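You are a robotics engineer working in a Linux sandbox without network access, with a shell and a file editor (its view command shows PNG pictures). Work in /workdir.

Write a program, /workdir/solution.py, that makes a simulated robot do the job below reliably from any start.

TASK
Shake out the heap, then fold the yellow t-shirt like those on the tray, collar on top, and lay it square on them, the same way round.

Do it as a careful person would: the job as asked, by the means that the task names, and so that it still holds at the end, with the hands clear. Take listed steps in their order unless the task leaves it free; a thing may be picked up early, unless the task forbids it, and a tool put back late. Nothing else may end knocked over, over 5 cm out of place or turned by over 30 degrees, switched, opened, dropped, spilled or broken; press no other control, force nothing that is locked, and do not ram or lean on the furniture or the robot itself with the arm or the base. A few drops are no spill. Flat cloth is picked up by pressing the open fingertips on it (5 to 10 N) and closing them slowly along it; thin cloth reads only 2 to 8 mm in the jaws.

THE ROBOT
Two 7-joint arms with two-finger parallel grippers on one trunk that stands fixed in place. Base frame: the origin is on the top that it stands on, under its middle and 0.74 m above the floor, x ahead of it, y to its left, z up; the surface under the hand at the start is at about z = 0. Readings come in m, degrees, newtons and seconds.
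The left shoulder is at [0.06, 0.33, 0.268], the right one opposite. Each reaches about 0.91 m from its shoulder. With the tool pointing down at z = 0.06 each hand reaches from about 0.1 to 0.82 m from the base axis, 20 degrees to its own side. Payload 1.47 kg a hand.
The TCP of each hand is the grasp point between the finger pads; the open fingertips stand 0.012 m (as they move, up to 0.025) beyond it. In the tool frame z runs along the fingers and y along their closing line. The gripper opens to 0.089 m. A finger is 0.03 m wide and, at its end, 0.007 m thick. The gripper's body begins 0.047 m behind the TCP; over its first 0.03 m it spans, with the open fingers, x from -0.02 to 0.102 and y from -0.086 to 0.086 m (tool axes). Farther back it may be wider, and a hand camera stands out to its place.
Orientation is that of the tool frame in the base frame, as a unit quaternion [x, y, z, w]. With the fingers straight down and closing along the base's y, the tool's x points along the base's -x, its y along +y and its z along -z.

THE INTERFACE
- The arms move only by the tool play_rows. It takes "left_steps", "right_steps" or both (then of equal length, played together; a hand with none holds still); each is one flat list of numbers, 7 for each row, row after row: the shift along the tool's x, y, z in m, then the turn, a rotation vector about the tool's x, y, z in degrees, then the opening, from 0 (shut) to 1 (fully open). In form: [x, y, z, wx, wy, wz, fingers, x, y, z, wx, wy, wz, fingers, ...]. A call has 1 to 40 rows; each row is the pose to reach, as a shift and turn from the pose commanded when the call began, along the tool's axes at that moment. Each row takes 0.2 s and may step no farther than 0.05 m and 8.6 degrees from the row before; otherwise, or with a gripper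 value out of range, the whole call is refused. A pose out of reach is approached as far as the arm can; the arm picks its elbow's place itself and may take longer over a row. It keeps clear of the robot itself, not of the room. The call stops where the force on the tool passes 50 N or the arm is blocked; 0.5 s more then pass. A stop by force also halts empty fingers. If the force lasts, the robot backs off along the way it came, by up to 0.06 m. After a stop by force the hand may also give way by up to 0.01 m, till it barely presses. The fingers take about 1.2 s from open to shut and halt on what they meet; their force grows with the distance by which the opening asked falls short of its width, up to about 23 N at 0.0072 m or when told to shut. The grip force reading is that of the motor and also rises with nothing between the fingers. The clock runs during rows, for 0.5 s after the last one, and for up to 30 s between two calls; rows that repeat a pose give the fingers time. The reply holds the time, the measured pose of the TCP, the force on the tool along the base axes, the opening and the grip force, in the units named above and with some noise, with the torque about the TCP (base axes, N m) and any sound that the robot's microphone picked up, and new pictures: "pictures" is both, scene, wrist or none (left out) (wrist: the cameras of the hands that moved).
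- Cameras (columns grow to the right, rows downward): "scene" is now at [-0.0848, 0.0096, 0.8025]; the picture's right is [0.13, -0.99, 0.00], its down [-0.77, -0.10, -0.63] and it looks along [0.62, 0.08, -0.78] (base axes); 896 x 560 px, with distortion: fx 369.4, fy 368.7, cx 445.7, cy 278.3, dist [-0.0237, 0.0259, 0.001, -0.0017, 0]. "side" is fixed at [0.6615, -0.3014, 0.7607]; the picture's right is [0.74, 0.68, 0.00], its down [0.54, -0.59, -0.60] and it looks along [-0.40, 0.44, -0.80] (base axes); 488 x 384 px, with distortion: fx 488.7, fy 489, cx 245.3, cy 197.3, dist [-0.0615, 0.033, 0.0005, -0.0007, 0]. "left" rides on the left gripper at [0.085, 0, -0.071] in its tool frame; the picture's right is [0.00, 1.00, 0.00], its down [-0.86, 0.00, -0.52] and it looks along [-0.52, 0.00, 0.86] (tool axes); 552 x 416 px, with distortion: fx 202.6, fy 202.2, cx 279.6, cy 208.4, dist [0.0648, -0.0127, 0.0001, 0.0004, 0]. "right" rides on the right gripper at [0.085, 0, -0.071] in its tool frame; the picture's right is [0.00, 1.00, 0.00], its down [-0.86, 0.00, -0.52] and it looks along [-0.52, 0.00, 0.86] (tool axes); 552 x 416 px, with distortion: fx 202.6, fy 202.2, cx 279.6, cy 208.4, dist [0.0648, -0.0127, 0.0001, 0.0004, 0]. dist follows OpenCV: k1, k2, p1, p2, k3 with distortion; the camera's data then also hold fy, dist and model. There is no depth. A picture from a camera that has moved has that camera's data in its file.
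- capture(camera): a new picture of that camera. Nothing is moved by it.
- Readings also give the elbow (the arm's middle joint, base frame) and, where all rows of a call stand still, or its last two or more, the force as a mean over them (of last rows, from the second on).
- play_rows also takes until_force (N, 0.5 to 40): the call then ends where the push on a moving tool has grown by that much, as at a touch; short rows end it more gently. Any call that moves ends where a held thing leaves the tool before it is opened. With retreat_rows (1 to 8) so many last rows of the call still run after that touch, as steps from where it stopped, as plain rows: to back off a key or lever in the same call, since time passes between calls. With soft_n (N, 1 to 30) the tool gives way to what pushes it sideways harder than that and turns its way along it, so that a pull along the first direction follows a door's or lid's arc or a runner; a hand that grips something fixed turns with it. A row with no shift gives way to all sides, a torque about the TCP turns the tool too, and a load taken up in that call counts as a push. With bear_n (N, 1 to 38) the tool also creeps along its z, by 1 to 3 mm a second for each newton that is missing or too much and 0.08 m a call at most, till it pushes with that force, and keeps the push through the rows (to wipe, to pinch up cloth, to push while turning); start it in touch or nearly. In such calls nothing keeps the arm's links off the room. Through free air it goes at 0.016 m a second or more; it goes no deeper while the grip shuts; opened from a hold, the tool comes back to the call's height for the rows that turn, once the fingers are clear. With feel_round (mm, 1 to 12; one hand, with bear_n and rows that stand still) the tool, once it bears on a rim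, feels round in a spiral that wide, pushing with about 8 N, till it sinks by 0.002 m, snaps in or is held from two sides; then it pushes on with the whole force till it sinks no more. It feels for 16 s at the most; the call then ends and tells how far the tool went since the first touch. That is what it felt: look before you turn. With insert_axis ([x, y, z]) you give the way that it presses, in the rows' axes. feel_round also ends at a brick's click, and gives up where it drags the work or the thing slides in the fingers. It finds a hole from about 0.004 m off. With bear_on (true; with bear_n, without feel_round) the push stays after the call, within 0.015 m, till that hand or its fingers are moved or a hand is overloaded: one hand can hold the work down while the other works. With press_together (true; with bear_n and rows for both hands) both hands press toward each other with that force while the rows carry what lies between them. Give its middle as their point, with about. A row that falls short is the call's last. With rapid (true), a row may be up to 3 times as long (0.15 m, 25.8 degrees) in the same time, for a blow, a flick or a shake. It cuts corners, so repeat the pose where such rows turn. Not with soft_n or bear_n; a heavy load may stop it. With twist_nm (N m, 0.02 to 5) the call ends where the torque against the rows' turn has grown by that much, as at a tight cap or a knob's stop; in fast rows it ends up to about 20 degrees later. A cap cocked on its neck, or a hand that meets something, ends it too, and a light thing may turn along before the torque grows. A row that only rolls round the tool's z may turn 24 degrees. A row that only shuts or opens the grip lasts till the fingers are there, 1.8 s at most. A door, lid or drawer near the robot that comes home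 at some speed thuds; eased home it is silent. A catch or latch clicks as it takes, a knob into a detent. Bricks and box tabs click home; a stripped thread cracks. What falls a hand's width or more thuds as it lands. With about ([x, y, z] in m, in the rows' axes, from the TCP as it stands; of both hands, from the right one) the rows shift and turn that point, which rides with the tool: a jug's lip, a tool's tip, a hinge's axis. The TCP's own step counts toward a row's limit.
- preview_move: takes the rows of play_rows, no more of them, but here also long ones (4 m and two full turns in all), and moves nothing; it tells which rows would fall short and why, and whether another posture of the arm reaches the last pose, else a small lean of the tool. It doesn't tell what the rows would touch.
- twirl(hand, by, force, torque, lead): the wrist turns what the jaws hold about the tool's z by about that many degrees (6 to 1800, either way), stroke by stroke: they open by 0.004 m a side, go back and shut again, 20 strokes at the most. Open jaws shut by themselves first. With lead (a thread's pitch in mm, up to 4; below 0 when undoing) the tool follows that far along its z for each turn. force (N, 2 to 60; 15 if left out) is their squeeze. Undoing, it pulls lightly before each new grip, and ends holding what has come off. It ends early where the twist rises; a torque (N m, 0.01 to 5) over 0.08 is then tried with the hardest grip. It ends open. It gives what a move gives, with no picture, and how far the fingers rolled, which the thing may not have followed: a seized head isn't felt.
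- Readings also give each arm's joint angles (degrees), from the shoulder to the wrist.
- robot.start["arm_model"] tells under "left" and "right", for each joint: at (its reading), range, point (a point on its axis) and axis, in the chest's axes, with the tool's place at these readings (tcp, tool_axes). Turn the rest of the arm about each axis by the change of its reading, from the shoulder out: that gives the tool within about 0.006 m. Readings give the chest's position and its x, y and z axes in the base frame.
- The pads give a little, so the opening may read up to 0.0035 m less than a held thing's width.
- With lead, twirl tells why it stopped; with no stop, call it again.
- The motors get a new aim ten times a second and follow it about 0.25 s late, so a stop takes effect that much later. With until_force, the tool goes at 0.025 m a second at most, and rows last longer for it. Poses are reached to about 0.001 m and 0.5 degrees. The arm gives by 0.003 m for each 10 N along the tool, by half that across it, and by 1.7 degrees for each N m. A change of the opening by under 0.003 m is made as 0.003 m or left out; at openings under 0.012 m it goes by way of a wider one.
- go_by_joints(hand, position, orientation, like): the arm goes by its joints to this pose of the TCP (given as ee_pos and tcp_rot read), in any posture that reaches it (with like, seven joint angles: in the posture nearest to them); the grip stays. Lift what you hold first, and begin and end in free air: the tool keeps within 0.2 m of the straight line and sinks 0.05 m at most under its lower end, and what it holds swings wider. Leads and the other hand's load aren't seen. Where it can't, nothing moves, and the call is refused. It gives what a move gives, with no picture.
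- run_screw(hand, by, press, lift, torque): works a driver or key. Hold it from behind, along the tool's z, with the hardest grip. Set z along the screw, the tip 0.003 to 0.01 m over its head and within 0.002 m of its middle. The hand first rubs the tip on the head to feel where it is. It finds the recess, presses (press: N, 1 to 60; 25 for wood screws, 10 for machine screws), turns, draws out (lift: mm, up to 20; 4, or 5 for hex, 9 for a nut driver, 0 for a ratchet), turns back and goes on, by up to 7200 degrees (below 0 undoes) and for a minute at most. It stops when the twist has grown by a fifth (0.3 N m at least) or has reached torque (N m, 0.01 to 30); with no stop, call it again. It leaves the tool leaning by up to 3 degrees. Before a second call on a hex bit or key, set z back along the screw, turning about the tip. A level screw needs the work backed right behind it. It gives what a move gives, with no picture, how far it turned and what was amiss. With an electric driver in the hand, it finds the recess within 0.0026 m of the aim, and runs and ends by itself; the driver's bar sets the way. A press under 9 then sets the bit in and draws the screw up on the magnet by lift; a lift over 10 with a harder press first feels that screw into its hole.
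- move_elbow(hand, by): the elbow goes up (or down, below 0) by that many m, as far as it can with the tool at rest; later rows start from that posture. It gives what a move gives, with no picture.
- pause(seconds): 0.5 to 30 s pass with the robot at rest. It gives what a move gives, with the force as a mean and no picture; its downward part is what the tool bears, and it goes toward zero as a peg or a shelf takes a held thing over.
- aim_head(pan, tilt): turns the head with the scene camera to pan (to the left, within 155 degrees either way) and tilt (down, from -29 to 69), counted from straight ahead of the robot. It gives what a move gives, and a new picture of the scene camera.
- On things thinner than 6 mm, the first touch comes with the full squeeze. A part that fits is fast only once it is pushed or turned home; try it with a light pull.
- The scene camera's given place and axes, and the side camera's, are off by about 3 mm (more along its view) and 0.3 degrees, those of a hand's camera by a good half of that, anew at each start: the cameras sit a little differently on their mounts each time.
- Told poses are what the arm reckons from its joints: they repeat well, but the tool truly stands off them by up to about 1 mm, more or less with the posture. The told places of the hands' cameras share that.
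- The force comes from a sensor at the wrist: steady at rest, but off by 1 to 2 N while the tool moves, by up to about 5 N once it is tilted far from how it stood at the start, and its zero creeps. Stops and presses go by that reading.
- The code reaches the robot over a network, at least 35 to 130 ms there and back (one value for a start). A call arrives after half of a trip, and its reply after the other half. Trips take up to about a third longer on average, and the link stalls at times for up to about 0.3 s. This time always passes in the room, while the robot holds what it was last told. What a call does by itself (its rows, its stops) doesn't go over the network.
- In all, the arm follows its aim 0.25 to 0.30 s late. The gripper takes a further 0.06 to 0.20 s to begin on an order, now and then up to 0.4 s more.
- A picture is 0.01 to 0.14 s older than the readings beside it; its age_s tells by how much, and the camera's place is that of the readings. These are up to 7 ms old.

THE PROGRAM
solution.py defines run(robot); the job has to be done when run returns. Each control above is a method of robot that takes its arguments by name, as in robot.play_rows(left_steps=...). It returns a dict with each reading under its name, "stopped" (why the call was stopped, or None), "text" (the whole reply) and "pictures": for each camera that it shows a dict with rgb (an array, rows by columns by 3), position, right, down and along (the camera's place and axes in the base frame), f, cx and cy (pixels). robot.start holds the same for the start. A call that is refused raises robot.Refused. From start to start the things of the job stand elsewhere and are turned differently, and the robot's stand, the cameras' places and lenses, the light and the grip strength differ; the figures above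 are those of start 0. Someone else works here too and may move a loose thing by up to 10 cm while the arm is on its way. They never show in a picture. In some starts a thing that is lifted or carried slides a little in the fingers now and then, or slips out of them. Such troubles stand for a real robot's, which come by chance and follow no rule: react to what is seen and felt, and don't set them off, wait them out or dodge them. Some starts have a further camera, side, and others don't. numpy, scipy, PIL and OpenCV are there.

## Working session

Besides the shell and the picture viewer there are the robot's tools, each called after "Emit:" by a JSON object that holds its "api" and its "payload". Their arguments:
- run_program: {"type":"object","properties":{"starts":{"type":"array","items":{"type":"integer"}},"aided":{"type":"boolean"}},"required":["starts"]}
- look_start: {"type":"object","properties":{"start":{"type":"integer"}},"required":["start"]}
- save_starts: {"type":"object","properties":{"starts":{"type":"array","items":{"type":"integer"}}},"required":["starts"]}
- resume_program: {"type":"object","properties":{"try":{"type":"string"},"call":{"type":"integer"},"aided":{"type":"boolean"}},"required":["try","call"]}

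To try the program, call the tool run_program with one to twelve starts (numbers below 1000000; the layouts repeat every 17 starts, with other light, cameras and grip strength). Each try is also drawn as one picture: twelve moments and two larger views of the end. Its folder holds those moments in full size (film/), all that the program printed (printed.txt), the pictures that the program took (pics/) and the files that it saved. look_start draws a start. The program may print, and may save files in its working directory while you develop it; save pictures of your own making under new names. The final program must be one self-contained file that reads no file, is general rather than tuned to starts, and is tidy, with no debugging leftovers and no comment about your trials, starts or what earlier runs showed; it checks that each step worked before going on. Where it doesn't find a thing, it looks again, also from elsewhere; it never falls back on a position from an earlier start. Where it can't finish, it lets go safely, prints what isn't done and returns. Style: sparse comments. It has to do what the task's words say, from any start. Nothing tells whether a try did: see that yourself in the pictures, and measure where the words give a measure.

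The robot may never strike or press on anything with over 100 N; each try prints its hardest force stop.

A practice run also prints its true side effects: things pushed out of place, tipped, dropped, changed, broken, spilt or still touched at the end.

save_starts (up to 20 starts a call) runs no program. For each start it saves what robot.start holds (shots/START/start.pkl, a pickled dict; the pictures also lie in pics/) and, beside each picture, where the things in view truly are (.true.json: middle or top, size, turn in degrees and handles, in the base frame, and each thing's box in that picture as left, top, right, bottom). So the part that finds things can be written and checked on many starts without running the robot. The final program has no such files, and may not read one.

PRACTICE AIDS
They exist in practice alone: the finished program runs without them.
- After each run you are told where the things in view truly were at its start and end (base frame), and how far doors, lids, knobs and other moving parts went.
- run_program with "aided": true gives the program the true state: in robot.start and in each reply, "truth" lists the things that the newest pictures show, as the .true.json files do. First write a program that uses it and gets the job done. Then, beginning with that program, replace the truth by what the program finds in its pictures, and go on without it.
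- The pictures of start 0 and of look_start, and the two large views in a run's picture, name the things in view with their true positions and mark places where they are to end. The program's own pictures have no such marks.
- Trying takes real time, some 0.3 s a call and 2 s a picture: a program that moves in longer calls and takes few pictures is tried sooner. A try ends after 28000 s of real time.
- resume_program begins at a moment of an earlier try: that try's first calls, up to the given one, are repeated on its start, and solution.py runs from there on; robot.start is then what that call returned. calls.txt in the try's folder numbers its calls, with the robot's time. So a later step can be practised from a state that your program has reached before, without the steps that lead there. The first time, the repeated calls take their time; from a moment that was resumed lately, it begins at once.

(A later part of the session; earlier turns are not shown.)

```bash
cd /workdir && sed -n 1,300p src/i_job.py
```

```text
# ---------------------------------------------------------------- the job

ATTEMPTS, ROUNDS = 5, 14
ATTEMPTS = 2  # DEV
PILE_TOP = 0.049
WIDE_PINCH = 0.56
WORK_SPOT = np.array([0.35, 0.0])
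HALVING = [(-0.144, 0.28), (-0.144, 0.237), (-0.084, 0.208), (0.006, 0.13), (0.076, 0.052), (0.105, 0.016)]
TUCKING = np.array([(-0.055, 0.39), (-0.06, 0.33), (-0.135, 0.262), (-0.215, 0.197), (-0.15, 0.165), (-0.08, 0.075),
                    (-0.03, 0.032), (0, 0.015)])
HALVED_HALF, PACKET_HALF = np.array([0.125, 0.2]), np.array([0.122, 0.108])


def trailing(length, top):
    return [(-length, top), (-0.7 * length, 0.72 * min(top, 1.05 * length)), (0, 0.014)]


def outline(half, place):
    return placed(patch(-half[0], *half), place)


class Tuck(Carry):
    """Lifts the halved shirt along one side fold and lays it down there and back, so that both sides end underneath."""

    def __init__(self, points, centre, start=0.0, onto=0.0):
        side = np.sign(local(points[0], centre)[1])
        outward = bearing(points[0] - points[1]) + 90 * side
        super().__init__(points, [outward + np.array([0, 25, -25])] * 2, outward, TUCKING + [0, onto],
                         patch(-0.215, 0.02, 0.13), height=start + 0.01, gap=norm(points[0] - points[1]) + 0.005,
                         rise=0.3, leeway=MODEST, on_tray=onto > 0, opening=0.42 if onto else 0.65, reluctance=60)
        self.centre, self.turn = np.array([-0.088, local(centre, self.start)[1]]), -90 * side

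    def landing(self, places):
        """Where the shirt comes to lie if the hands let go at these places."""
        return at(placed([self.centre], places)[..., 0, :], places[..., 2] + self.turn)

    def release(self, landing):
        ahead = landing[2] - self.turn
        return np.r_[landing[:2] - turned(self.centre, ahead), ahead]


class Job:
    def __init__(self, robot):
        self.robot = robot
        chest = np.array(robot.start["chest position"], float)
        shoulders = {hand: chest + [0.06, SIDE[hand] * 0.33, 0] for hand in HANDS}
        self.room = Room(shoulders, *self.find_back_wall())
        self.arms = Arms(robot, self.room)
        self.places = self.expected = self.watched = self.top = self.overlaid = None
        self.stands, self.rim_offsets = [], collections.deque([0, 0.0035, -0.0035])

    # Looking

    def find_back_wall(self):
        for pan in (None, 0, 35, -35):
            reply = self.robot.start if pan is None else self.robot.aim_head(pan=pan, tilt=55)
            clarity, facing, depth = find_table_edge(reply["pictures"]["scene"], np.arange(-21, 68, 1.5), (0.25, 1.1))
            log("wall", float(clarity), float(facing), float(depth))  # DEV
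            if clarity > 0.1:
                return facing, depth
        raise Hopeless("the table's back edge was not found")

    def picture(self, camera):
        reply = self.robot.capture(camera=camera)
        log("  picture", camera, [(t["name"][:6], t.get("own_corners"), t.get("neck"), t.get("lies_open"), t.get("top_z"), t["centre"], t.get("yaw")) for t in reply.get("truth") or [] if "towel" not in t["name"]])  # DEV
        return reply["pictures"][camera]

    def close_look(self, points):
        hand, pose = viewing_pose(self.room, self.arms.rest, points)
        self.arms.make_way([hand])
        self.arms.travel({hand: pose}, opening=1.0)
        return self.picture(hand)

    def look_at_tray(self, guess, height=PILE_TOP - 0.004):
        """Finds the tray and the pile on it; tells whether they are there."""
        for attempt in range(3):
            corners = placed(TRAY_CORNERS * (1 + 0.2 * attempt), np.r_[guess, self.room.facing][:3])
            picture = self.close_look(at(corners, 0.02))
            view = View(picture, guess, 0.3, height)
            for mask in view.blobs(least=0.015):
                bunting, flags = find_bunting(view, mask)
                if flags.mean() < 0.8 or norm(bunting[:2] - guess[:2]) > 0.1:
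                    continue
                tray, sides = find_tray(picture, bunting)
                log("tray", tray, sides, "bunting", bunting, flags)  # DEV
                if well_seen(sides):
                    top = Folded(Region(mask, view.origin, view.cell), bunting).place
                    self.room.tray, self.top = tray, 0.6 * wrap(carried(top, tray, np.zeros(3)))
                    log("pile", self.top)  # DEV
                    return True
            if not view.blobs():
                return False
            guess = min((view.points[mask].mean(0) for mask in view.blobs()), key=lambda p: norm(p - guess[:2]))
        return False

    def pile(self):
        return carried(self.top, np.zeros(3), self.room.tray)

    def find_tray_again(self):
        if not self.look_at_tray(self.room.tray):
            raise Hopeless("the tray is no longer seen")

    def survey(self):
        room = self.room
        self.arms.draw_in()
        pictures = [self.robot.aim_head(pan=pan, tilt=60)["pictures"]["scene"] for pan in (-100, -55, 0)]
        right, front = (max(find_table_edge(picture, [room.facing - turn], depths) for picture in pictures)
                        for turn, depths in ((90, (0.6, 1.3)), (180, (0.55 - room.depth, 1.0 - room.depth))))
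        log("edges", np.array(right), np.array(front))  # DEV
        room.right_end = right[2] if right[0] > 0.05 else room.right_end
        room.front = -front[2] if front[0] > 0.05 else room.front
        room.note_blind_spots(np.array(pictures[-1]["position"]), self.arms.rest)
        self.places = places_on_table(room)
        views = [View(picture, (0.3, -0.25), 0.7, 0.04, 0.004) for picture in pictures]
        spots = [view.points[mask].mean(0) for view in views for mask in view.blobs(self.off_table(view), 0.002)]
        log("spots", np.array(spots))  # DEV
        around = [room.shoulders["right"][:2] + 0.28 * heading(azimuth) for azimuth in (-70, -120, -20)]
        rightmost = sorted(spots, key=lambda spot: spot[1])
        if not any(self.look_at_tray(spot) for spot in rightmost[:1] + around + rightmost[1:]):
            raise Hopeless("the tray with the folded shirts was not found")

    def off_table(self, view):
        return view.points @ self.room.normal > self.room.depth + 0.1

    def tray_cover(self, view):
        return view.covered(np.vstack([at(placed(TRAY_CORNERS, self.room.tray), 0),
                                       at(placed(TRAY_CORNERS * [0.9, 1], self.room.tray), PILE_TOP + 0.004)]))

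    def cloth_in(self, view):
        """The shirt's silhouette, the place of its print and how well each flag of that is seen."""
        masks = view.blobs(self.off_table(view) | self.tray_cover(view))
        if self.expected is None:
            masks = sorted(masks, key=lambda mask: norm(view.points[mask].mean(0) - self.room.tray[:2]) < 0.2)
        else:
            masks = sorted(masks, key=lambda mask: norm(view.points[mask] - self.expected).min() > 0.1)
        if not masks:
            return None
        region = Region(masks[0], view.origin, view.cell)
        bunting, flags = find_bunting(view, masks[0])
        log("cloth", region.centre, "area", region.area / SHIRT_AREA, "bunting", bunting, flags)  # DEV
        self.expected, self.watched = region.centre, view
        return region, bunting, flags

    def look(self):
        """The shirt's silhouette from the head and its print, as far as they show."""
        self.arms.park()
        for pan in (None, -40, 35, 0):
            picture = self.picture("scene") if pan is None else self.robot.aim_head(pan=pan, tilt=60)["pictures"]["scene"]
            found = self.cloth_in(View(picture, (0.35, -0.15), 0.65, 0.004, 0.0025))
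            if found:
                region, bunting, flags = found
                return region, bunting if flags.mean() > 0.55 else None
        return None, None

    def look_at_folded(self, place, half, height):
        for margin in (0.02, 0.08):
            view = View(self.close_look(at(outline(half + margin, place), height)), place, 0.4, height)
            found = self.cloth_in(view)
            if found is None:
                break
            region, bunting, flags = found
            if norm(region.centre - place[:2]) < 0.04 or margin > 0.02:
                if np.sort(flags)[1] < 0.6:
                    break
                shirt = Folded(region, bunting)
                log("oblong", shirt.place, "size", shirt.length, shirt.width, "bulge", shirt.bulge, "off", shirt.off_centre, "skew", shirt.skew)  # DEV
                return shirt
            place = np.r_[region.centre, place[2]]
        raise Setback("the folded shirt does not show its print")

    def has_moved(self, region):
        """Whether cloth now shows where there was bare wood beside the shirt."""
        view = View(self.picture("scene"), region.centre, 0.42, 0.012, 0.004)
        was_bare = self.watched.values(ndimage.binary_erosion(self.watched.wood, iterations=3), view.points) > 0.5
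        beside = np.abs(region.distance(view.points) - 0.08) < 0.055
        new = view.yellow & was_bare & beside & ~self.tray_cover(view) & ~self.off_table(view)
        log("  new cloth", new.sum() * view.cell ** 2 * 1e4)  # DEV
        return new.sum() * view.cell ** 2 > 0.0012

    # Choosing a hold

    def choose(self, options, tries=24):
        """The best of these carries, each given with a penalty, extra costs of places and a follow-up cost."""
        best = None
        for penalty, carry, extra, follow_up in sorted(options, key=lambda option: option[0]):
            if best is None or penalty + 1 < best.cost:
                choice = carry.choose(self.room, self.arms.rest, self.places, extra, follow_up, tries)
                best = cheapest([best, choice and choice._replace(cost=choice.cost + penalty)])
        return best

    def pair_effort(self, points):
        return pair_effort(self.room, placed(points, self.places))

    def pinch_cost(self, points, closing):
        """The cost of pinching these two points of what is laid down, as a function of its place."""
        def cost(place):
            return min(Plan(self.room, {hand: pinching_way(point, 0.008, place[2] + closing + 90)
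                                        for hand, point in zip(hands, placed(points, place))},
                            {hand: [0, 180] for hand in HANDS}).cost for hands in (HANDS, HANDS[::-1]))
        return cost

    def hang_by_middle(self, region, height):
        point = region.points[region.distance(region.points[::20]).argmin() * 20]
        point = point - 0.4 * height * unit(point - HEAD_POST[1, :2])
        return self.choose([(0, Carry(point, [[0, 45, 90, 135]], 0, trailing(0.5, 0.5), patch(-0.5, 0, 0.09), height=height,
                                      opening=1.0 if height > 0.05 else WIDE_PINCH),
                             self.pair_effort([[-0.46, 0], [-0.02, 0]]), None)])

    def hang_by_tip(self, region, tip):
        """One hand lets the shirt hang and lays it out long, its lowest tip trailing."""
        point, outward = region.inside_tip(tip)
        return self.choose((8 * (0.6 - length), Carry(point, [[outward, outward + 90]], 0, trailing(length, 0.56), patch(-length, 0, 0.09),
                                                      opening=WIDE_PINCH),
                            self.pair_effort([[0.04 - length, 0], [-0.02, 0]]), None) for length in (0.6, 0.54))

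    def hang_by_ends(self, region, ends, bearings_tried):
        """Both hands take two far tips; the shirt falls open along the line between them."""
        points, outward = zip(*map(region.inside_tip, ends))
        footprint = patch(-0.33, 0.01, 0.27)
        footprint[:, 1] *= 1 + 1.1 * footprint[:, 0]
        next_hold = sum(self.pair_effort([[-0.29, 0], [-0.02, end]]) for end in (0.25, -0.25)) / 2
        next_hold += sum(0.7 * (np.abs(wrap(self.places[:, 2] - tried)) < 40) for tried in bearings_tried)
        return self.choose(
            (15 * (0.36 - length), Carry(points, [[a, a + 90] for a in outward], bearing(points[0] - points[1]) + side,
                                         [(-length, 0.4)] + trailing(length, 0.31), footprint, gap=0.54, opening=WIDE_PINCH),
             next_hold, self.pinch_cost([[0.015, 0.26], [0.015, -0.26]], 45))
            for side, length in itertools.product((90, -90), (0.36, 0.3, 0.24)))

    def hang_by_side(self, fit, previous, sure_of_face):
        """Both hands take a shoulder and the hem corner below it, to lay the shirt flat, turned over or not."""
        options = []
        held, overlaid = fit.last_held(previous)
        for side, over in itertools.product((1, -1), (False, True)):
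            found = fit.side_grips(side)
            if found is None or (side == overlaid and not over):
                continue
            points, error = found
            outward = bearing(points[0] - points[1]) + 90 * side
            wrong_face = (over == (fit.bunting is not None)) * (6 if sure_of_face else 1.5)
            flap = over and side != overlaid
            next_hold, closing = ([[-0.01, 0], [-0.29, 0]], 90) if not wrong_face else ([[-0.045, 0.205], [-0.045, -0.205]], 0)
            options += [(error + wrong_face + 2 * (side == held) + (450 if flap else 350) * (0.39 - length) ** 2,
                         Carry(points, [outward + np.array([0, 35, -35, 70, -70])] * 2, outward + 180 * over,
                               [(-length, 0.43)] + trailing(length, 0.37), patch(-length, 0.02, 0.24), gap=0.425,
                               leaves_flap=flap),
                         self.pair_effort(next_hold), self.pinch_cost(next_hold, closing)) for length in (0.39, 0.35, 0.31, 0.27, 0.23)]
        return self.choose(options)

    def hang_by_waist(self, fit, narrowest):
        """Both hands take the side edges half way down, to lay the shirt down folded in half, chest up."""
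        points = fit.waist_grips(narrowest)
        if points is None:
            return None
        collar = bearing(points[1] - points[0]) - 90
        carry = Carry(points, [[collar]] * 2, collar + 180, HALVING, patch(-0.125, 0.125, 0.18),
                      gap=norm(points[0] - points[1]) + 0.005, rise=0.15, leeway=MODEST, pace=0.035)
        holds = [[[-0.08, y], [0.1, y]] for y in (SIDE_FOLD, -SIDE_FOLD)]
        return self.choose([(0, carry, sum(map(self.pair_effort, holds)) / 2,
                             lambda place: min(self.pinch_cost(hold, 90)(place) for hold in holds))])

    def next_hold(self, region, bunting, history):
        """What to do next with a shirt that looks like this, and how."""
        last, previous = history[-1] if history else (None, None)
        spreads = sum(1 for _ in itertools.takewhile(lambda step: step[0] == "side", reversed(history)))
        bearings = previous.place[2] + np.array([90 * previous.carry.sides[0], 0]) if spreads else None
        fit = ShirtFit(region, bunting, bearings) if region.area > 0.42 * SHIRT_AREA else None
        ends = region.ends()
        log("fit", fit and fit.shape, fit and fit.error, "length", norm(ends[0] - ends[1]))  # DEV
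        known = fit and fit.error < (1.25 if spreads else 0.85) and last != "tip"
        if known and spreads and bunting is not None and region.area > 0.8 * SHIRT_AREA and fit.error < 0.8:
            self.overlaid = fit.last_held(previous)[1]
            yield "waist", self.hang_by_waist(fit, 0.304 if spreads == 1 else 0.285)
        if known and spreads < 5:
            yield "side", self.hang_by_side(fit, previous if spreads else None, spreads and region.area > 0.75 * SHIRT_AREA)
        repeated = [step[0] for step in history[-2:]] == ["ends"] * 2
        if norm(ends[0] - ends[1]) > 0.47 and (last == "tip" or known) and not repeated:
            yield "ends", self.hang_by_ends(region, fit.diagonal() if known else ends,
                                            [choice.place[2] for kind, choice in history if kind == "ends"])
        if last is None and region.area < 0.25 * SHIRT_AREA:
            yield "heap", self.hang_by_middle(region, 0.055)
        trail = placed([previous.carry.profile[0] * [1, 0]], previous.place)[0] if last in ("heap", "tip") else WORK_SPOT
        for tip in sorted(ends, key=lambda end: norm(end - trail)):
            yield "tip", self.hang_by_tip(region, tip)
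        yield "middle", self.hang_by_middle(region, 0.02)

    # Handling

    def perform(self, choice, region, widest=None, shake=False):
        if choice is None:
            raise Setback("the hands cannot reach the shirt as it lies")
        arms, carry, hands, plan = self.arms, choice.carry, choice.hands, choice.plan
        log("carry", hands, "from", carry.points, "to", choice.place, "travel", carry.profile[0, 0], "cost", choice.cost, plan.cost)  # DEV
        arms.approach({hand: plan.pose(hand, HOVER) for hand in hands}, carry.opening)
        if region and self.has_moved(region):
            raise Missed("the shirt was moved")
        arms.play(plan.leg(HOVER, PINCH, hands))
        if carry.opening == 1:
            arms.set_opening(hands, 0.0)
```

```bash
cd /workdir && sed -n 300,600p src/i_job.py
```

```text
            arms.set_opening(hands, 0.0)
        else:
            arms.pinch(hands)
        if not all(map(arms.holds, hands)):
            arms.set_opening(hands, carry.opening)
            arms.play({hand: plan.pose(hand, HOVER) for hand in hands})
            raise Missed("the fingers caught no cloth")
        arms.play(plan.leg(PINCH, HANG, hands), step=carry.pace)
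        arms.check_hold(hands)
        if widest:
            arms.stretch(widest)
        if shake:
            arms.shake(hands)
        arms.check_hold(hands)
        self.picture("scene")  # DEV
        laying, down = carry.plan_laying(self.room, arms.poses(), hands, choice.place), len(carry.profile)
        arms.play(laying.leg(0, down, hands), step=0.03)
        arms.check_hold(hands)
        arms.set_opening(hands, 0.35)
        arms.play(laying.leg(down, down + 1, hands))
        self.expected = placed(carry.footprint, choice.place).mean(0)

    def find_haul(self, goal, keep_clear):
        """Straight to the goal, else by way of a place where the tray has stood or of one nearby."""
        room, rest = self.room, self.arms.rest
        nearby = [carried(np.array([shift, 0, turn]), np.zeros(3), room.tray) for shift in (-0.1, 0.1) for turn in (0, 30, -30)]
        for tightest, stop in itertools.product((0.8, 1.1, 1.4), [goal] + self.stands + nearby):
            if stop is goal or not is_near(stop, room.tray, 0.03, 10) and plan_haul(room, rest, stop, goal, keep_clear, tightest):
                haul = plan_haul(room, rest, room.tray, stop, keep_clear, tightest)
                if haul:
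                    return haul
        return None

    def slide_tray(self, goal, keep_clear=None, tolerance=0.015):
        """Slides the tray by its rim till it stands at the goal."""
        self.stands.append(self.room.tray)
        for _ in range(8):
            haul = None if is_near(self.room.tray, goal, tolerance, 330 * tolerance) else self.find_haul(goal, keep_clear)
            if haul is None:
                break
            log("haul", haul.hand, haul.end, self.room.tray, goal, haul.cost, float(prying(haul.path, haul.end)))  # DEV
            try:
                self.arms.approach({haul.hand: haul.plan.pose(haul.hand, 0)}, RIM_OPENING)
                self.check_rim(haul.hand, haul.end)
                if is_near(self.room.tray, haul.path[0], 0.02, 6):
                    self.drag(haul)
                    self.check_rim(haul.hand, haul.end)
            except Setback as trouble:
                log("setback", str(trouble))  # DEV
                self.arms.withdraw()
        if not is_near(self.room.tray, goal, 0.04, 20):
            raise Setback("the tray could not be slid to its place")

    def drag(self, haul):
        arms, room, hand, plan = self.arms, self.room, haul.hand, haul.plan
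        seen, planned = rim_way(np.array([room.tray, haul.path[0]]), haul.end)
        shift = np.r_[(seen - planned)[:3] + at(self.rim_offsets[0] * unit(seen[4:6]), 0), 0, 0, 0]
        arms.play({hand: plan.leg(0, 1, [hand])[hand] + shift}, step=0.03)
        arms.play({hand: plan.pose(hand, 2) + shift}, until_force=6)
        if arms.pose(hand)[2] < RIM_HEIGHT + 0.003:
            arms.set_opening([hand], 0.0)
        if 0.002 < arms.reading[hand + "_gripper_width"] < 0.012:
            with contextlib.suppress(Setback):
                arms.play(plan.leg(2, len(haul.path) + 1, [hand]), step=0.025)
            room.tray = haul.path[norm(rim_way(haul.path, haul.end)[:, :3] - arms.pose(hand)[:3]).argmin()]
        else:
            self.rim_offsets.rotate(-1)
        arms.set_opening([hand], RIM_OPENING)
        ways = [rim_approach(arms.pose(hand), slant)[::-1] for slant in (1, 0.5, 0)]
        arms.play({hand: min(ways, key=lambda way: max(room.arm_strain(hand, room.posture(hand, way)).max(), 1))}, step=0.03)

    def check_rim(self, hand, end):
        """Corrects the tray's place by the camera of the hand that hovers over one of its ends."""
        seen, sides = find_tray(self.picture(hand), self.room.tray)
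        log("rim", seen, local(seen, self.room.tray), sides)  # DEV
        if sides[int(end < 0)] > 0.35:
            self.room.tray = seen
        else:
            self.find_tray_again()

    # The steps

    def slide_tray_aside(self, region):
        """Slides the tray away if it stands where the shirt is to be spread; tells whether that place is free."""
        room = self.room
        if box_distance(WORK_SPOT, room.tray, TRAY_HALF) > 0.33:
            return True
        turns = np.abs(wrap(self.places[:, 2] - (self.stands + [room.tray])[0][2]))
        places = self.places[(turns < 70) & (norm(self.places[:, :2] - WORK_SPOT) > 0.5) & (self.places[:, 1] < 0)]
        costs = (price(room.crowding(placed(TRAY_EDGE, places), tray=False).max(-1)) + (wrap(places[:, 2] - room.tray[2]) / 60) ** 2
                 + 12 * short_of(norm(placed(TRAY_EDGE, places) - WORK_SPOT).min(-1), 0.48)
                 + norm(places[:, :2] - room.tray[:2]))
        known = [stand for stand in self.stands if box_distance(WORK_SPOT, stand, TRAY_HALF) > 0.33]
        for place in known + list(places[np.argsort(costs)[:30:2]]):
            if plan_haul(room, self.arms.rest, room.tray, place, region.outline[::8]):
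                self.slide_tray(place, region.outline[::8], 0.035)
                return True
        return False

    def put_shirt_aside(self, region):
        """Lifts the shirt from wherever it is, even from the pile, and sets it down away from the tray."""
        tray = self.room.tray
        gaps = box_distance(region.outline, tray, TRAY_HALF) if region else np.zeros(1)
        if gaps.max() > 0.1:
            point, height = region.inside_tip(region.outline[gaps.argmax()], 0.025)[0], 0.008
        else:
            point, height = tray[:2] + (0.05 * unit(region.centre - tray[:2]) if region else 0), PILE_TOP + 0.01
        carry = Carry(point, [[0, 45, 90, 135]], 0, [(0, 0.52), (0, 0.08)], patch(-0.12, 0.12, 0.12), height=height, rise=0.3,
                      opening=WIDE_PINCH)
        nearness = 10 * short_of(box_distance(self.places, tray, TRAY_HALF), 0.25) + 5 * short_of(self.places[:, 1], 0.1)
        self.perform(self.choose([(0, carry, nearness, None)]), None)

    def make_room(self, handled):
        """Sees to it that the shirt lies on the table, with room around it to be spread."""
        for _ in range(3):
            region = self.look()[0]
            if region is None and not handled:
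                raise Hopeless("the shirt is nowhere to be seen")
            on_tray = region is None or region.distance(self.watched.points[self.tray_cover(self.watched)]).min() < 0.008
            if not (on_tray and handled) and self.slide_tray_aside(region):
                return
            try:
                self.put_shirt_aside(region)
            except Setback as trouble:
                log("setback", str(trouble))  # DEV
                self.arms.withdraw()

    def shake_out_and_halve(self):
        """Works on the shirt till it lies flat and face up, then folds it in half."""
        history, misses = [], 0
        for _ in range(ROUNDS):
            region, bunting = self.look()
            if region is None:
                break
            steps = (step for step in self.next_hold(region, bunting, history) if step[1])
            kind, choice = [(None, None), *itertools.islice(steps, misses // 2 + 1)][-1]
            log("step", kind)  # DEV
            try:
                if kind == "waist":
                    self.perform(choice, region, choice.carry.span + 0.03)
                    return choice.place + [0, 0, 180]
                self.perform(choice, region, {"ends": 0.59, "side": 0.48}.get(kind), shake=True)
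                history, misses = history + [(kind, choice)], 0
            except Setback as trouble:
                log("setback", str(trouble))  # DEV
                self.arms.withdraw()
                misses += 1
                if not isinstance(trouble, Missed):
                    history, misses, self.expected = history + [("middle", choice)], 0, None
        raise Setback("the shirt could not be shaken out flat")

    def plan_stacking(self, tuck, shirt, tries=24):
        """Where the tray has to stand for this carry to lay the shirt from its place on the pile."""
        room, trays = self.room, tuck.landing(self.places)
        turns = np.abs(wrap(trays[:, 2] - room.tray[2]))
        kept = (turns < 150) & (np.abs(wrap(trays[:, 2] - shirt[2])) < 110) & (box_distance(trays, shirt, PACKET_HALF) > 0.13)
        edges = placed(TRAY_EDGE, trays[kept])
        extra = (price(strain(box_distance(edges, shirt, PACKET_HALF).min(-1), 0.05, 0.02)) + (turns[kept] / 120) ** 2
                 + price(room.crowding(edges, tray=False).max(-1)) + norm(trays[kept, :2] - room.tray[:2]))

        def hauling(place):
            haul = plan_haul(room, self.arms.rest, room.tray, tuck.landing(place), outline(PACKET_HALF, shirt))
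            return 10 * haul.cost if haul else INFEASIBLE

        return tuck.choose(room, self.arms.rest, self.places[kept], extra, hauling, tries)

    def fold_sides(self, place):
        """Folds both sides of the halved shirt under; tells where it then lies."""
        shirt = self.look_at_folded(place, HALVED_HALF, 0.01)
        if not (0.222 < shirt.length < 0.262 and abs(shirt.skew) < 8 and np.abs(shirt.sides[1:4]).min() > 0.13):
            raise Setback("the shirt is not folded in half neatly")
        options = []
        for side in (1, -1):
            tuck = Tuck(shirt.grips(side), shirt.place)
            sleeve_hidden = (side * shirt.sides).max() < 0.18
            hold = np.array([[0.005, -0.088 * side], [0.005, 0.088 * side]])

            def stacking(place, tuck=tuck, hold=hold):
                packet = tuck.landing(place)
                choice = self.plan_stacking(Tuck(placed(hold, place), packet, onto=PILE_TOP), packet, 12)
                return min(20 * choice.cost, INFEASIBLE - 1) if choice else INFEASIBLE

            leaves_room = -2 * np.clip(norm(tuck.landing(self.places)[:, :2] - self.room.tray[:2]), 0, 0.75)
            options.append((1.5 * sleeve_hidden + 4 * (side == self.overlaid) - 2, tuck, self.pair_effort(hold) + leaves_room, stacking))
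        choice = self.choose(options) or self.choose(options, tries=80)
        self.perform(choice, shirt.region)
        return choice.carry.landing(choice.place)

    def onto_pile(self, tucks, aim):
        return cheapest(tuck.choose(self.room, self.arms.rest, tuck.release(aim)[None]) for tuck in tucks)

    def stack(self, place):
        """Slides the tray to where both hands reach it and lays the folded shirt on the pile."""
        for _ in range(3):
            packet = self.look_at_folded(place, PACKET_HALF, 0.018)
            sides = [side for side in (1, -1) if abs(packet.edge(side).mean() - 0.112) < 0.021 and np.ptp(packet.edge(side)) < 0.025]
            if not (0.222 < packet.length < 0.264 and 0.16 < packet.width < 0.26 and sides):
                raise Setback("the shirt is not folded to the size of the others")
            place = packet.place
            tucks = [Tuck(packet.grips(side), place, onto=PILE_TOP) for side in sides]
            if self.onto_pile(tucks, self.room.tray):
                self.find_tray_again()
                choice = self.onto_pile(tucks, self.pile())
                if choice:
                    self.perform(choice, packet.region)
                    return packet, choice.carry
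            choice = cheapest(self.plan_stacking(tuck, place) for tuck in tucks)
            if choice is None:
                break
            self.slide_tray(choice.carry.landing(choice.place), outline(PACKET_HALF, place))
        raise Setback("there is no room for the tray beside the folded shirt")

    def inspect(self, packet, slack=0.0):
        """Where the print of the shirt on the pile is, and whether the shirt lies square there."""
        picture = self.close_look(at(outline(PACKET_HALF + 0.025, self.pile()), 0.06))
        tray, sides = find_tray(picture, self.room.tray, 0.015)
        self.room.tray = tray if well_seen(sides) else self.room.tray
        pile = self.pile()
        view, above = (View(picture, pile, 0.3, PILE_TOP + height) for height in (0.015, 0.03))
        if not (view.blobs() and above.blobs()):
            raise Setback("the shirt is not seen on the pile")
        bunting, flags = find_bunting(above, above.blobs()[0])
        if flags.min() < 0.6:
            raise Setback("the shirt on the pile does not show its print")
        reach = np.abs(np.percentile(local(view.points[view.blobs()[0]], pile), [0.3, 99.7], axis=0)).max(0)
        along, across = local(carried(packet.place, packet.bunting, bunting), pile)[0], local(bunting, pile)[1]
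        turn = wrap(bunting[2] - pile[2])
        log("stacked", "reach", reach - PACKET_HALF, "along", along, "across", across, "turn", turn, "flags", flags.min(), sides)  # DEV
        return bunting, ((reach < PACKET_HALF + 0.016 + slack).all() and abs(across) < 0.018 + slack and abs(turn) < 7 + 400 * slack
                         and abs(along) + abs(packet.length / 2 - PACKET_HALF[0]) < 0.02 + slack)

    def square_up(self, packet, tuck):
        """Lays the shirt on the pile anew till it is square on it."""
        for retries in (2, 1, 0):
            bunting, square = self.inspect(packet)
            if square:
                return
            if retries:
                grips = placed(local(tuck.points, packet.bunting), bunting)
                again = Tuck(grips, carried(packet.place, packet.bunting, bunting), start=PILE_TOP, onto=PILE_TOP)
                self.perform(self.onto_pile([again], self.pile()), None)
        raise Setback("the shirt does not lie square on the pile")

    def patiently(self, step, place):
        """Repeats a step in which the shirt was not taken up."""
        for _ in range(3):
            try:
                return step(place)
            except Missed as trouble:
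                log("setback", str(trouble))  # DEV
                self.arms.withdraw()
        raise Setback("the folded shirt could not be taken up")

    def work(self):
        self.survey()
        for attempt in range(ATTEMPTS):
            try:
                self.make_room(handled=attempt > 0)
                place = self.patiently(self.fold_sides, self.shake_out_and_halve())
                packet, tuck = self.patiently(self.stack, place)
                self.square_up(packet, tuck)
                self.put_tray_back()
                if self.inspect(packet, slack=0.005)[1]:
                    return
            except Setback as trouble:
                log("setback", str(trouble))  # DEV
                self.arms.withdraw()
            self.expected = None
        raise Hopeless("the shirt is not folded neatly on the pile")

    def put_tray_back(self):
        try:
            if self.stands and not is_near(self.room.tray, self.stands[0], 0.025, 12):
                self.slide_tray(self.stands[0])
        except Setback:
            raise Hopeless("the tray is not back in its place")


def run(robot):
    job = Job(robot)
    for step in (job.work, job.put_tray_back, job.arms.park):
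        try:
            step()
        except (Hopeless, Setback) as reason:
            print("Not done:", reason)
            log("NOT DONE", str(reason))  # DEV
            job.arms.withdraw()
    job.picture("scene")  # DEV
```

```bash
cd /workdir && cat src/b_see.py src/h_shirt.py
```

```text
# ---------------------------------------------------------------- pictures

def project(picture, points):
    """Pixel columns and rows of base-frame points; far outside for those not in view."""
    rays = points - picture["position"]
    depth = rays @ picture["along"]
    x, y = (rays @ picture[axis] / np.maximum(depth, 1e-3) for axis in ("right", "down"))
    k1, k2, p1, p2, k3 = picture.get("dist", [0] * 5)
    r2 = x * x + y * y
    radial = np.polyval([k3, k2, k1, 1], np.minimum(r2, 3.5))
    pixels = np.stack([(x * radial + 2 * p1 * x * y + p2 * (r2 + 2 * x * x)) * picture["f"] + picture["cx"],
                       (y * radial + p1 * (r2 + 2 * y * y) + 2 * p2 * x * y) * picture.get("fy", picture["f"])
                       + picture["cy"]], -1)
    return np.where(((depth > 0.01) & (r2 < 3.5))[..., None], pixels, -1e4).astype(np.float32)


def sample(image, pixels):
    """Values of an image at an array of pixels, not a number outside it."""
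    return cv2.remap(image, pixels.astype(np.float32), None, cv2.INTER_LINEAR, borderValue=[np.nan] * 3)


def colours(picture):
    """Logarithms of red over green, of blue over green, and of the brightness."""
    red, green, blue = cv2.split(np.log(cv2.GaussianBlur(picture["rgb"].astype(np.float32), (0, 0), 0.7) + 4))
    return cv2.merge([red - green, blue - green, green])


def find_table_edge(picture, facings, depths):
    """How clear the straight edge is at which the wood ends, its bearing and its distance."""
    tints = colours(picture)
    warmth = cv2.GaussianBlur(tints[..., 0] - tints[..., 1], (0, 0), 1.0)
    depths, sideways = np.arange(*depths, 0.004), np.arange(-1.1, 1.1, 0.01)

    def edge(facing):
        points = depths[:, None, None] * heading(facing) + sideways[:, None] * heading(facing - 90)
        s = sample(warmth, project(picture, at(points, 0)))
        step = np.minimum(s[:-6] - s[6:], 2 * np.minimum(s[2:-4] - s[4:-2], 0.15))
        clarity = np.nan_to_num(np.clip(step, -0.1, 0.3)).sum(1) * 0.01
        return clarity.max(), facing, depths[3 + clarity.argmax()]

    rough = max(map(edge, facings))[1]
    return max(map(edge, rough + np.arange(-1.5, 1.6, 0.25)))


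class View:
    """A picture redrawn as if seen from straight above, for things at a given height."""

    def __init__(self, picture, centre, half, height, cell=0.002):
        self.picture, self.height, self.cell = picture, height, cell
        self.origin = np.asarray(centre[:2], float) - half
        count = int(2 * half / cell)
        self.points = self.origin + cell * np.stack(np.meshgrid(np.arange(count), np.arange(count)), -1)
        tints = colours(picture)
        redness, blueness = tints[..., 0], tints[..., 1]
        wood = blueness[(redness > 0.14) & (blueness > -0.6) & (blueness < -0.1)]
        limit = (np.median(wood) if wood.size > 500 else -0.29) - 0.33
        self.tints = sample(tints, project(picture, at(self.points, height)))
        redness, blueness, brightness = cv2.split(self.tints)
        self.yellow = (blueness < limit) & (redness > -0.05) & (redness < 0.85) & (brightness > 3)
        self.wood = (np.abs(blueness - limit - 0.33) < 0.15) & (redness > 0.12)

    def pixels(self, points):
        return (points - self.origin) / self.cell

    def values(self, image, points):
        return sample(image.astype(np.float32), self.pixels(points).reshape(-1, points.shape[-2], 2)).reshape(
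            points.shape[:-1] + image.shape[2:])

    def covered(self, corners):
        """What a convex body with these corners hides."""
        eye = np.asarray(self.picture["position"])
        shadow = eye + (corners - eye) * (eye[2] - self.height) / (eye[2] - corners[:, 2:])
        mask = np.zeros(self.yellow.shape, np.uint8)
        return cv2.fillConvexPoly(mask, cv2.convexHull(self.pixels(shadow[:, :2]).round().astype(np.int32)), 1) > 0

    def blobs(self, ignore=False, least=0.004):
        """Masks of the yellow things, largest first."""
        mask = ndimage.binary_opening(self.yellow & ~np.asarray(ignore), np.ones((3, 3)))
        labels, count = ndimage.label(ndimage.binary_fill_holes(ndimage.binary_closing(mask, iterations=2)))
        areas = np.bincount(labels.ravel(), minlength=count + 1)[1:] * self.cell ** 2
        return [labels == k + 1 for k in np.argsort(-areas) if areas[k] > least]


FLAGS = np.array([[0.002, 0.056], [-0.001, 0.028], [-0.003, 0], [-0.001, -0.028], [0.002, -0.056]])
FLAG_TINTS = np.array([[0.6, 0.6, -0.6], [-0.3, 1.0, -0.6], [-0.22, 0.95, 0.2], [-0.45, 0.45, -0.25], [0.6, 0.6, -0.6]])


def find_bunting(view, mask):
    """The place of the print's row of flags, pointing to the collar, and how well each flag is seen."""
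    tints = np.nan_to_num(view.tints - np.nanmedian(view.tints[mask], axis=0))
    tints[..., 2] -= cv2.medianBlur(np.clip(tints[..., 2] * 60 + 128, 0, 255).astype(np.uint8), 21) / 60 - 128 / 60
    inside = ndimage.binary_erosion(mask, iterations=2)
    likeness = []
    for tint in FLAG_TINTS:
        amount = tints @ tint / (tint @ tint)
        stray = norm(tints - amount[..., None] * tint) / norm(tint)
        likeness.append(cv2.GaussianBlur((np.clip(amount - 1.5 * stray, 0, 0.6) * inside).astype(np.float32), (0, 0), 1.5))

    def score(places):
        flags = placed(FLAGS, places)
        return np.hstack([np.sqrt(np.nan_to_num(view.values(image, flags[:, k:k + 1])) / 0.45)
                          for k, image in enumerate(likeness)])

    seeds = [(view.points[point], k) for k, image in enumerate(likeness[:4]) for point in strongest(image)]
    places = np.array([np.r_[point - turned(FLAGS[k], angle), angle] for point, k in seeds for angle in range(0, 360, 5)])
    best = places[score(places).mean(1).argmax()]
    places = best + np.array(list(itertools.product(*[np.linspace(-0.005, 0.005, 11)] * 2, range(-5, 6))))
    scores = score(places).mean(1)
    best = places[scores > scores.max() - 0.01].mean(0)
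    return best, score(best[None])[0]


def strongest(image, count=3):
    peaks = np.argwhere(image == ndimage.maximum_filter(image, 7))
    return [tuple(peak) for peak in peaks[np.argsort(-image[tuple(peaks.T)])[:count]]]


def find_tray(picture, guess, reach=0.03):
    """The place of the tray's rim near a guess, and how clearly it stands out from the wood."""
    view = View(picture, guess, 0.25, 0.011, 0.001)
    paleness = cv2.GaussianBlur(np.clip(view.tints[..., 2], 3.3, None) - 2 * view.tints[..., 0], (0, 0), 0.8)
    paleness[view.yellow] = np.nan
    run, ones = np.linspace(-0.92, 0.92, 24), np.ones(24)
    edges = np.array([np.c_[ones, run], np.c_[-ones, run], np.c_[run, ones], np.c_[run, -ones]]).reshape(-1, 2)
    inner, outer = (edges * (TRAY_HALF + margin) for margin in (-0.0025, 0.0025))
    best = np.asarray(guess, float)
    for shift, turn in ((reach, 260 * reach), (0.004, 1.5)):
        places = best + np.array(list(itertools.product(*[np.linspace(-shift, shift, 17)] * 2, np.linspace(-turn, turn, 13))))
        steps = view.values(paleness, placed(inner, places)) - view.values(paleness, placed(outer, places))
        scores = np.nan_to_num(np.tanh(steps / 0.45)).reshape(len(places), 4, -1).mean(-1)
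        k = (scores.sum(1) - 4 * norm(places[:, :2] - best[:2])).argmax()
        best, sides = places[k], scores[k]
    return best, sides


def well_seen(sides):
    return min(sides[:2].max(), sides[2:].max()) > 0.4


# ---------------------------------------------------------------- the shirt's shape

# The flat shirt, seen from its row of flags: x runs to the collar, y to the side.
HALF_SHIRT = np.array([[0.089, 0.025], [0.106, 0.053], [0.083, 0.105], [0.051, 0.142], [-0.042, 0.241],
                       [-0.107, 0.19], [-0.084, 0.168], [-0.379, 0.172]])
SHIRT = np.vstack([HALF_SHIRT, HALF_SHIRT[::-1] * [1, -1]])
SHIRT_AREA = cv2.contourArea(SHIRT.astype(np.float32))
EDGE_GRIPS = np.array([[0.04, 0.135], [-0.362, 0.157]])
WAIST, SIDE_FOLD, HEM_REACH = -0.134, 0.105, 0.338


def along_outline(corners, count):
    loop = np.vstack([corners, corners[:1]])
    run = np.r_[0, np.cumsum(norm(np.diff(loop, axis=0)))]
    return np.stack([np.interp(np.linspace(0, run[-1], count, endpoint=False), run, column) for column in loop.T], -1)


class Region:
    """A flat area that tells how far outside it points are."""

    def __init__(self, mask, origin, cell):
        self.origin, self.cell = origin, cell
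        self.field = (cell * (ndimage.distance_transform_edt(~mask) - ndimage.distance_transform_edt(mask)
                              + mask - 0.5)).astype(np.float32)
        self.points = origin + cell * np.argwhere(mask)[:, ::-1]
        self.area, self.centre = len(self.points) * cell ** 2, self.points.mean(0)
        contours, _ = cv2.findContours(mask.astype(np.uint8), cv2.RETR_EXTERNAL, cv2.CHAIN_APPROX_NONE)
        self.outline = origin + cell * max(contours, key=len)[:, 0]

    def distance(self, points):
        pixels = ((points - self.origin) / self.cell).astype(np.float32).reshape(-1, *points.shape[-2:])
        return cv2.remap(self.field, pixels, None, cv2.INTER_LINEAR, borderMode=cv2.BORDER_REPLICATE).reshape(
            points.shape[:-1])

    def ends(self):
        """The two points that lie farthest apart."""
        hull = cv2.convexHull(self.outline.astype(np.float32))[:, 0]
        spans = norm(hull[:, None] - hull)
        return hull[list(np.unravel_index(spans.argmax(), spans.shape))]

    def extent(self, place, axis, offset):
        """From where to where the region reaches along one axis of a place, at an offset along the other."""
        points = local(self.points, place)
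        line = points[np.abs(points[:, 1 - axis] - offset) < 0.004, axis]
        return np.array([line.min(), line.max()]) if len(line) else np.zeros(2)

    def inside_tip(self, tip, depth=0.016):
        """A point to pinch just inside a tip, and the bearing in which the tip points."""
        outward = unit(tip - self.points[norm(self.points - tip) < 0.04].mean(0))
        return tip - depth * outward, bearing(outward)


FLAT = Region(cv2.fillPoly(np.zeros((500, 500), np.uint8), [((SHIRT + 0.5) / 0.002).round().astype(np.int32)], 1) > 0,
              np.array([-0.5, -0.5]), 0.002)


def firmness(points):
    """Sleeves flop about, so they count for less than the body."""
    return np.where(np.abs(points[:, 1]) > 0.176, 0.35, 1)


def beyond_fold(points, shapes):
    """A shape is a place of the flat shirt, then the bearing and offset of a line beyond which it is folded over."""
    return dot(points - FLAT.centre, heading(shapes[..., None, 3])) - shapes[..., None, 4]


def mirrored(points, shapes, over):
    return points - 2 * over[..., None] * heading(shapes[..., None, 3])


def folded(points, shapes):
    """Where points of the flat shirt lie on the table."""
    return placed(mirrored(points, shapes, np.maximum(beyond_fold(points, shapes), 0)), shapes)


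def shape_distance(points, shapes):
    points = local(points, shapes)
    over = beyond_fold(points, shapes)
    return np.maximum(np.minimum(FLAT.distance(points), FLAT.distance(mirrored(points, shapes, over))), over)


class ShirtFit:
    """The flat or once folded shirt that explains a silhouette best.

    After the shirt was laid by one side, the bearings of its collar and of that side are known.
    """

    def __init__(self, region, bunting=None, bearings=None):
        self.region, self.bunting, self.bearings = region, bunting, bearings
        self.seen, self.rim = along_outline(region.outline, 70), along_outline(SHIRT, 60)
        shapes = self.first_guesses()
        random = np.random.default_rng(0)
        for keep, scale in zip((60, 60, 40, 30, 20, 12, 8, 5, 3, 3), 0.75 ** np.arange(10)):
            shapes = shapes[np.argsort(self.misfit(shapes))[:keep]]
            tried = shapes[:, None] + scale * random.normal(size=(keep, 90, 5)) * [0.012, 0.012, 4, 8, 0.015]
            tried[:, 0] = shapes
            shapes = tried[np.arange(keep), self.misfit(tried.reshape(-1, 5)).reshape(keep, -1).argmin(1)]
        self.shape, self.error = shapes[self.misfit(shapes).argmin()], self.misfit(shapes).min()

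    def first_guesses(self):
        folds = np.array([[0, 0, 0, angle, offset] for angle in range(0, 360, 15) for offset in np.arange(0, 0.28, 0.03)])
        cloth = FLAT.points[::97]
        over = beyond_fold(cloth, folds)
        weights = np.where(FLAT.distance(mirrored(cloth, folds, over)) < 0, 0.5, 1)
        centres = (folded(cloth, folds) * weights[..., None]).sum(1) / weights.sum(1)[:, None]
        shapes = [np.c_[self.region.centre - turned(centres, angle), np.full(len(folds), angle), folds[:, 3:]]
                  for angle in range(0, 360, 10)]
        return np.vstack(shapes + ([folds + np.r_[self.bunting, 0, 0]] if self.bunting is not None else []))

    def misfit(self, shapes):
        misses = np.c_[shape_distance(self.seen, shapes), np.maximum(self.region.distance(folded(self.rim, shapes)), 0)]
        cost = (np.log1p((misses / 0.008) ** 2) * np.r_[np.ones(len(self.seen)), firmness(self.rim)]).mean(1)
        if self.bunting is not None:
            flags = placed(FLAGS, self.bunting)
            found = folded(FLAGS, shapes)
            cost += 0.1 * np.log1p((np.minimum(norm(found - flags).mean(1), norm(found - flags[::-1]).mean(1)) / 0.012) ** 2)
        if self.bearings is not None:
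            turns = np.abs(wrap(np.c_[shapes[:, 2], shapes[:, 2] + shapes[:, 3]] - self.bearings))
            cost += (strain(turns, 15, 35) ** 2).sum(1)
        return cost

    def last_held(self, choice):
        """The side by which the shirt was laid, and the same again if its sleeve was left on top."""
        side = choice and np.sign(local(choice.place, self.shape)[1])
        return side, side if choice and choice.carry.leaves_flap else None

    def side_grips(self, side):
        """Where to take a shoulder and the hem corner below it, and how doubtful that is; None where they lie double."""
        points = EDGE_GRIPS * [1, side]
        over = beyond_fold(points, self.shape)
        doubled = (FLAT.distance(mirrored(points, self.shape, over)) < 0.018) & (np.abs(over) > 0.03)
        if doubled.any() or over.max() > 0.03:
            return None
        grips, errors = map(np.array, zip(*map(self.match, points)))
        if self.bearings is not None and over[1] < -0.1:
            outward = heading(self.shape[2] + 135 * side)
            corner = self.region.outline[(self.region.outline @ outward).argmax()]
            errors[1] = (norm(corner - 0.022 * outward - grips[1]) / 0.07) ** 2
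            grips[1] = corner - 0.022 * outward
        return (grips, errors.max()) if errors.max() < 2.5 else None

    def match(self, point):
        """Where a point of the shirt lies, going by the outline around it, and how badly that fits."""
        rim = along_outline(SHIRT, 200)
        shifts = np.array(list(itertools.product(np.arange(-0.03, 0.031, 0.002), repeat=2)))
        near = rim[(norm(rim - point) < 0.09) & (shape_distance(folded(rim, self.shape), self.shape) > -0.004)]
        if not len(near):
            return point, np.inf
        misses = self.region.distance(folded(near, self.shape) + shifts[:, None])
        cost = (np.log1p((misses / 0.005) ** 2) * firmness(near)).mean(1) + (norm(shifts) / 0.035) ** 2
        matched = folded(point[None], self.shape)[0] + shifts[cost.argmin()]
        nudge = norm(shifts) + (self.region.distance(matched + shifts) > -0.013)
        return matched + shifts[nudge.argmin()], cost.min() + 20 * nudge.min()

    def waist_grips(self, narrowest):
        """Points inside both side edges, on the line where the shirt is folded in half; None unless it lies open there."""
        axis = np.r_[(self.shape[:2] + self.bunting[:2]) / 2, self.shape[2]]
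        edges = np.array([self.region.extent(axis, 1, x) * [-1, 1] for x in (WAIST, WAIST - 0.035, WAIST - 0.07)])
        body = edges[:2].min(0)
        log("waist", edges.T, "print", local(self.bunting, self.shape), float(wrap(self.shape[2] - self.bunting[2])))  # DEV
        if not is_near(self.shape, self.bunting, 0.03, 16):
            return None
        if not narrowest < body.sum() < 0.365 or edges.min() < 0.115:
            return None
        return placed([[WAIST, 0.02 - body[0]], [WAIST, body[1] - 0.02]], axis)

    def diagonal(self):
        """The outline's points at a sleeve and at the opposite hem corner."""
        pairs = folded(np.array([SHIRT[4], SHIRT[8], SHIRT[11], SHIRT[7]]), self.shape).reshape(2, 2, 2)
        pair = pairs[norm(pairs[:, 0] - pairs[:, 1]).argmax()]
        tips = []
        for point, other in (pair, pair[::-1]):
            outline = self.region.outline
            tips.append(outline[(norm(outline - other) - 3 * np.maximum(norm(outline - point), 0.07)).argmax()])
        return np.array(tips)


class Folded:
    """A folded shirt with its print on top: its place, pointing to the collar, and its measures."""

    def __init__(self, region, bunting):
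        self.region, self.bunting = region, bunting
        offsets = np.linspace(-0.075, 0.075, 11)
        bottom = np.array([region.extent(bunting, 0, y)[0] for y in offsets])
        self.skew = -np.degrees(np.arctan(np.polyfit(offsets, bottom, 1)[0]))
        self.axis = bunting + [0, 0, np.clip(self.skew / 2, -4, 4)]
        back, front = np.percentile(local(region.points, self.axis)[:, 0], [0.3, 99.7])
        self.sides = np.array([region.extent(self.axis, 1, x) for x in np.linspace(back + 0.025, front - 0.05, 16)])
        middle = np.median(self.sides, axis=0)
        self.length, self.width = front - back, middle[1] - middle[0]
        self.bulge, self.off_centre = np.abs(self.sides - middle).max(), middle.mean()
        self.place = np.r_[placed([[(back + front) / 2, self.off_centre * (self.width < 0.26)]], self.axis)[0], self.axis[2]]

    def edge(self, side):
        """How far one side edge is from the print's middle, at the shoulder and at the bottom."""
        edge = (side * self.sides).max(1)
        return np.array([np.median(edge[-5:]), np.median(edge[:5])])

    def grips(self, side):
        """Points on the line along which one side is folded under: over the hem near the shoulder, and at the bottom."""
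        offsets = side * np.minimum(self.edge(side) - 0.011, SIDE_FOLD)
        bottom, top = (self.region.extent(self.axis, 0, y - side * 0.008)[end] for end, y in enumerate(offsets[::-1]))
        hem = HEM_REACH + 2 * bottom
        shoulder = np.clip(min(top - 0.02, hem - 0.028), 0.035, 0.055)
        return placed(np.c_[[shoulder, bottom + 0.02], offsets], self.axis)
```

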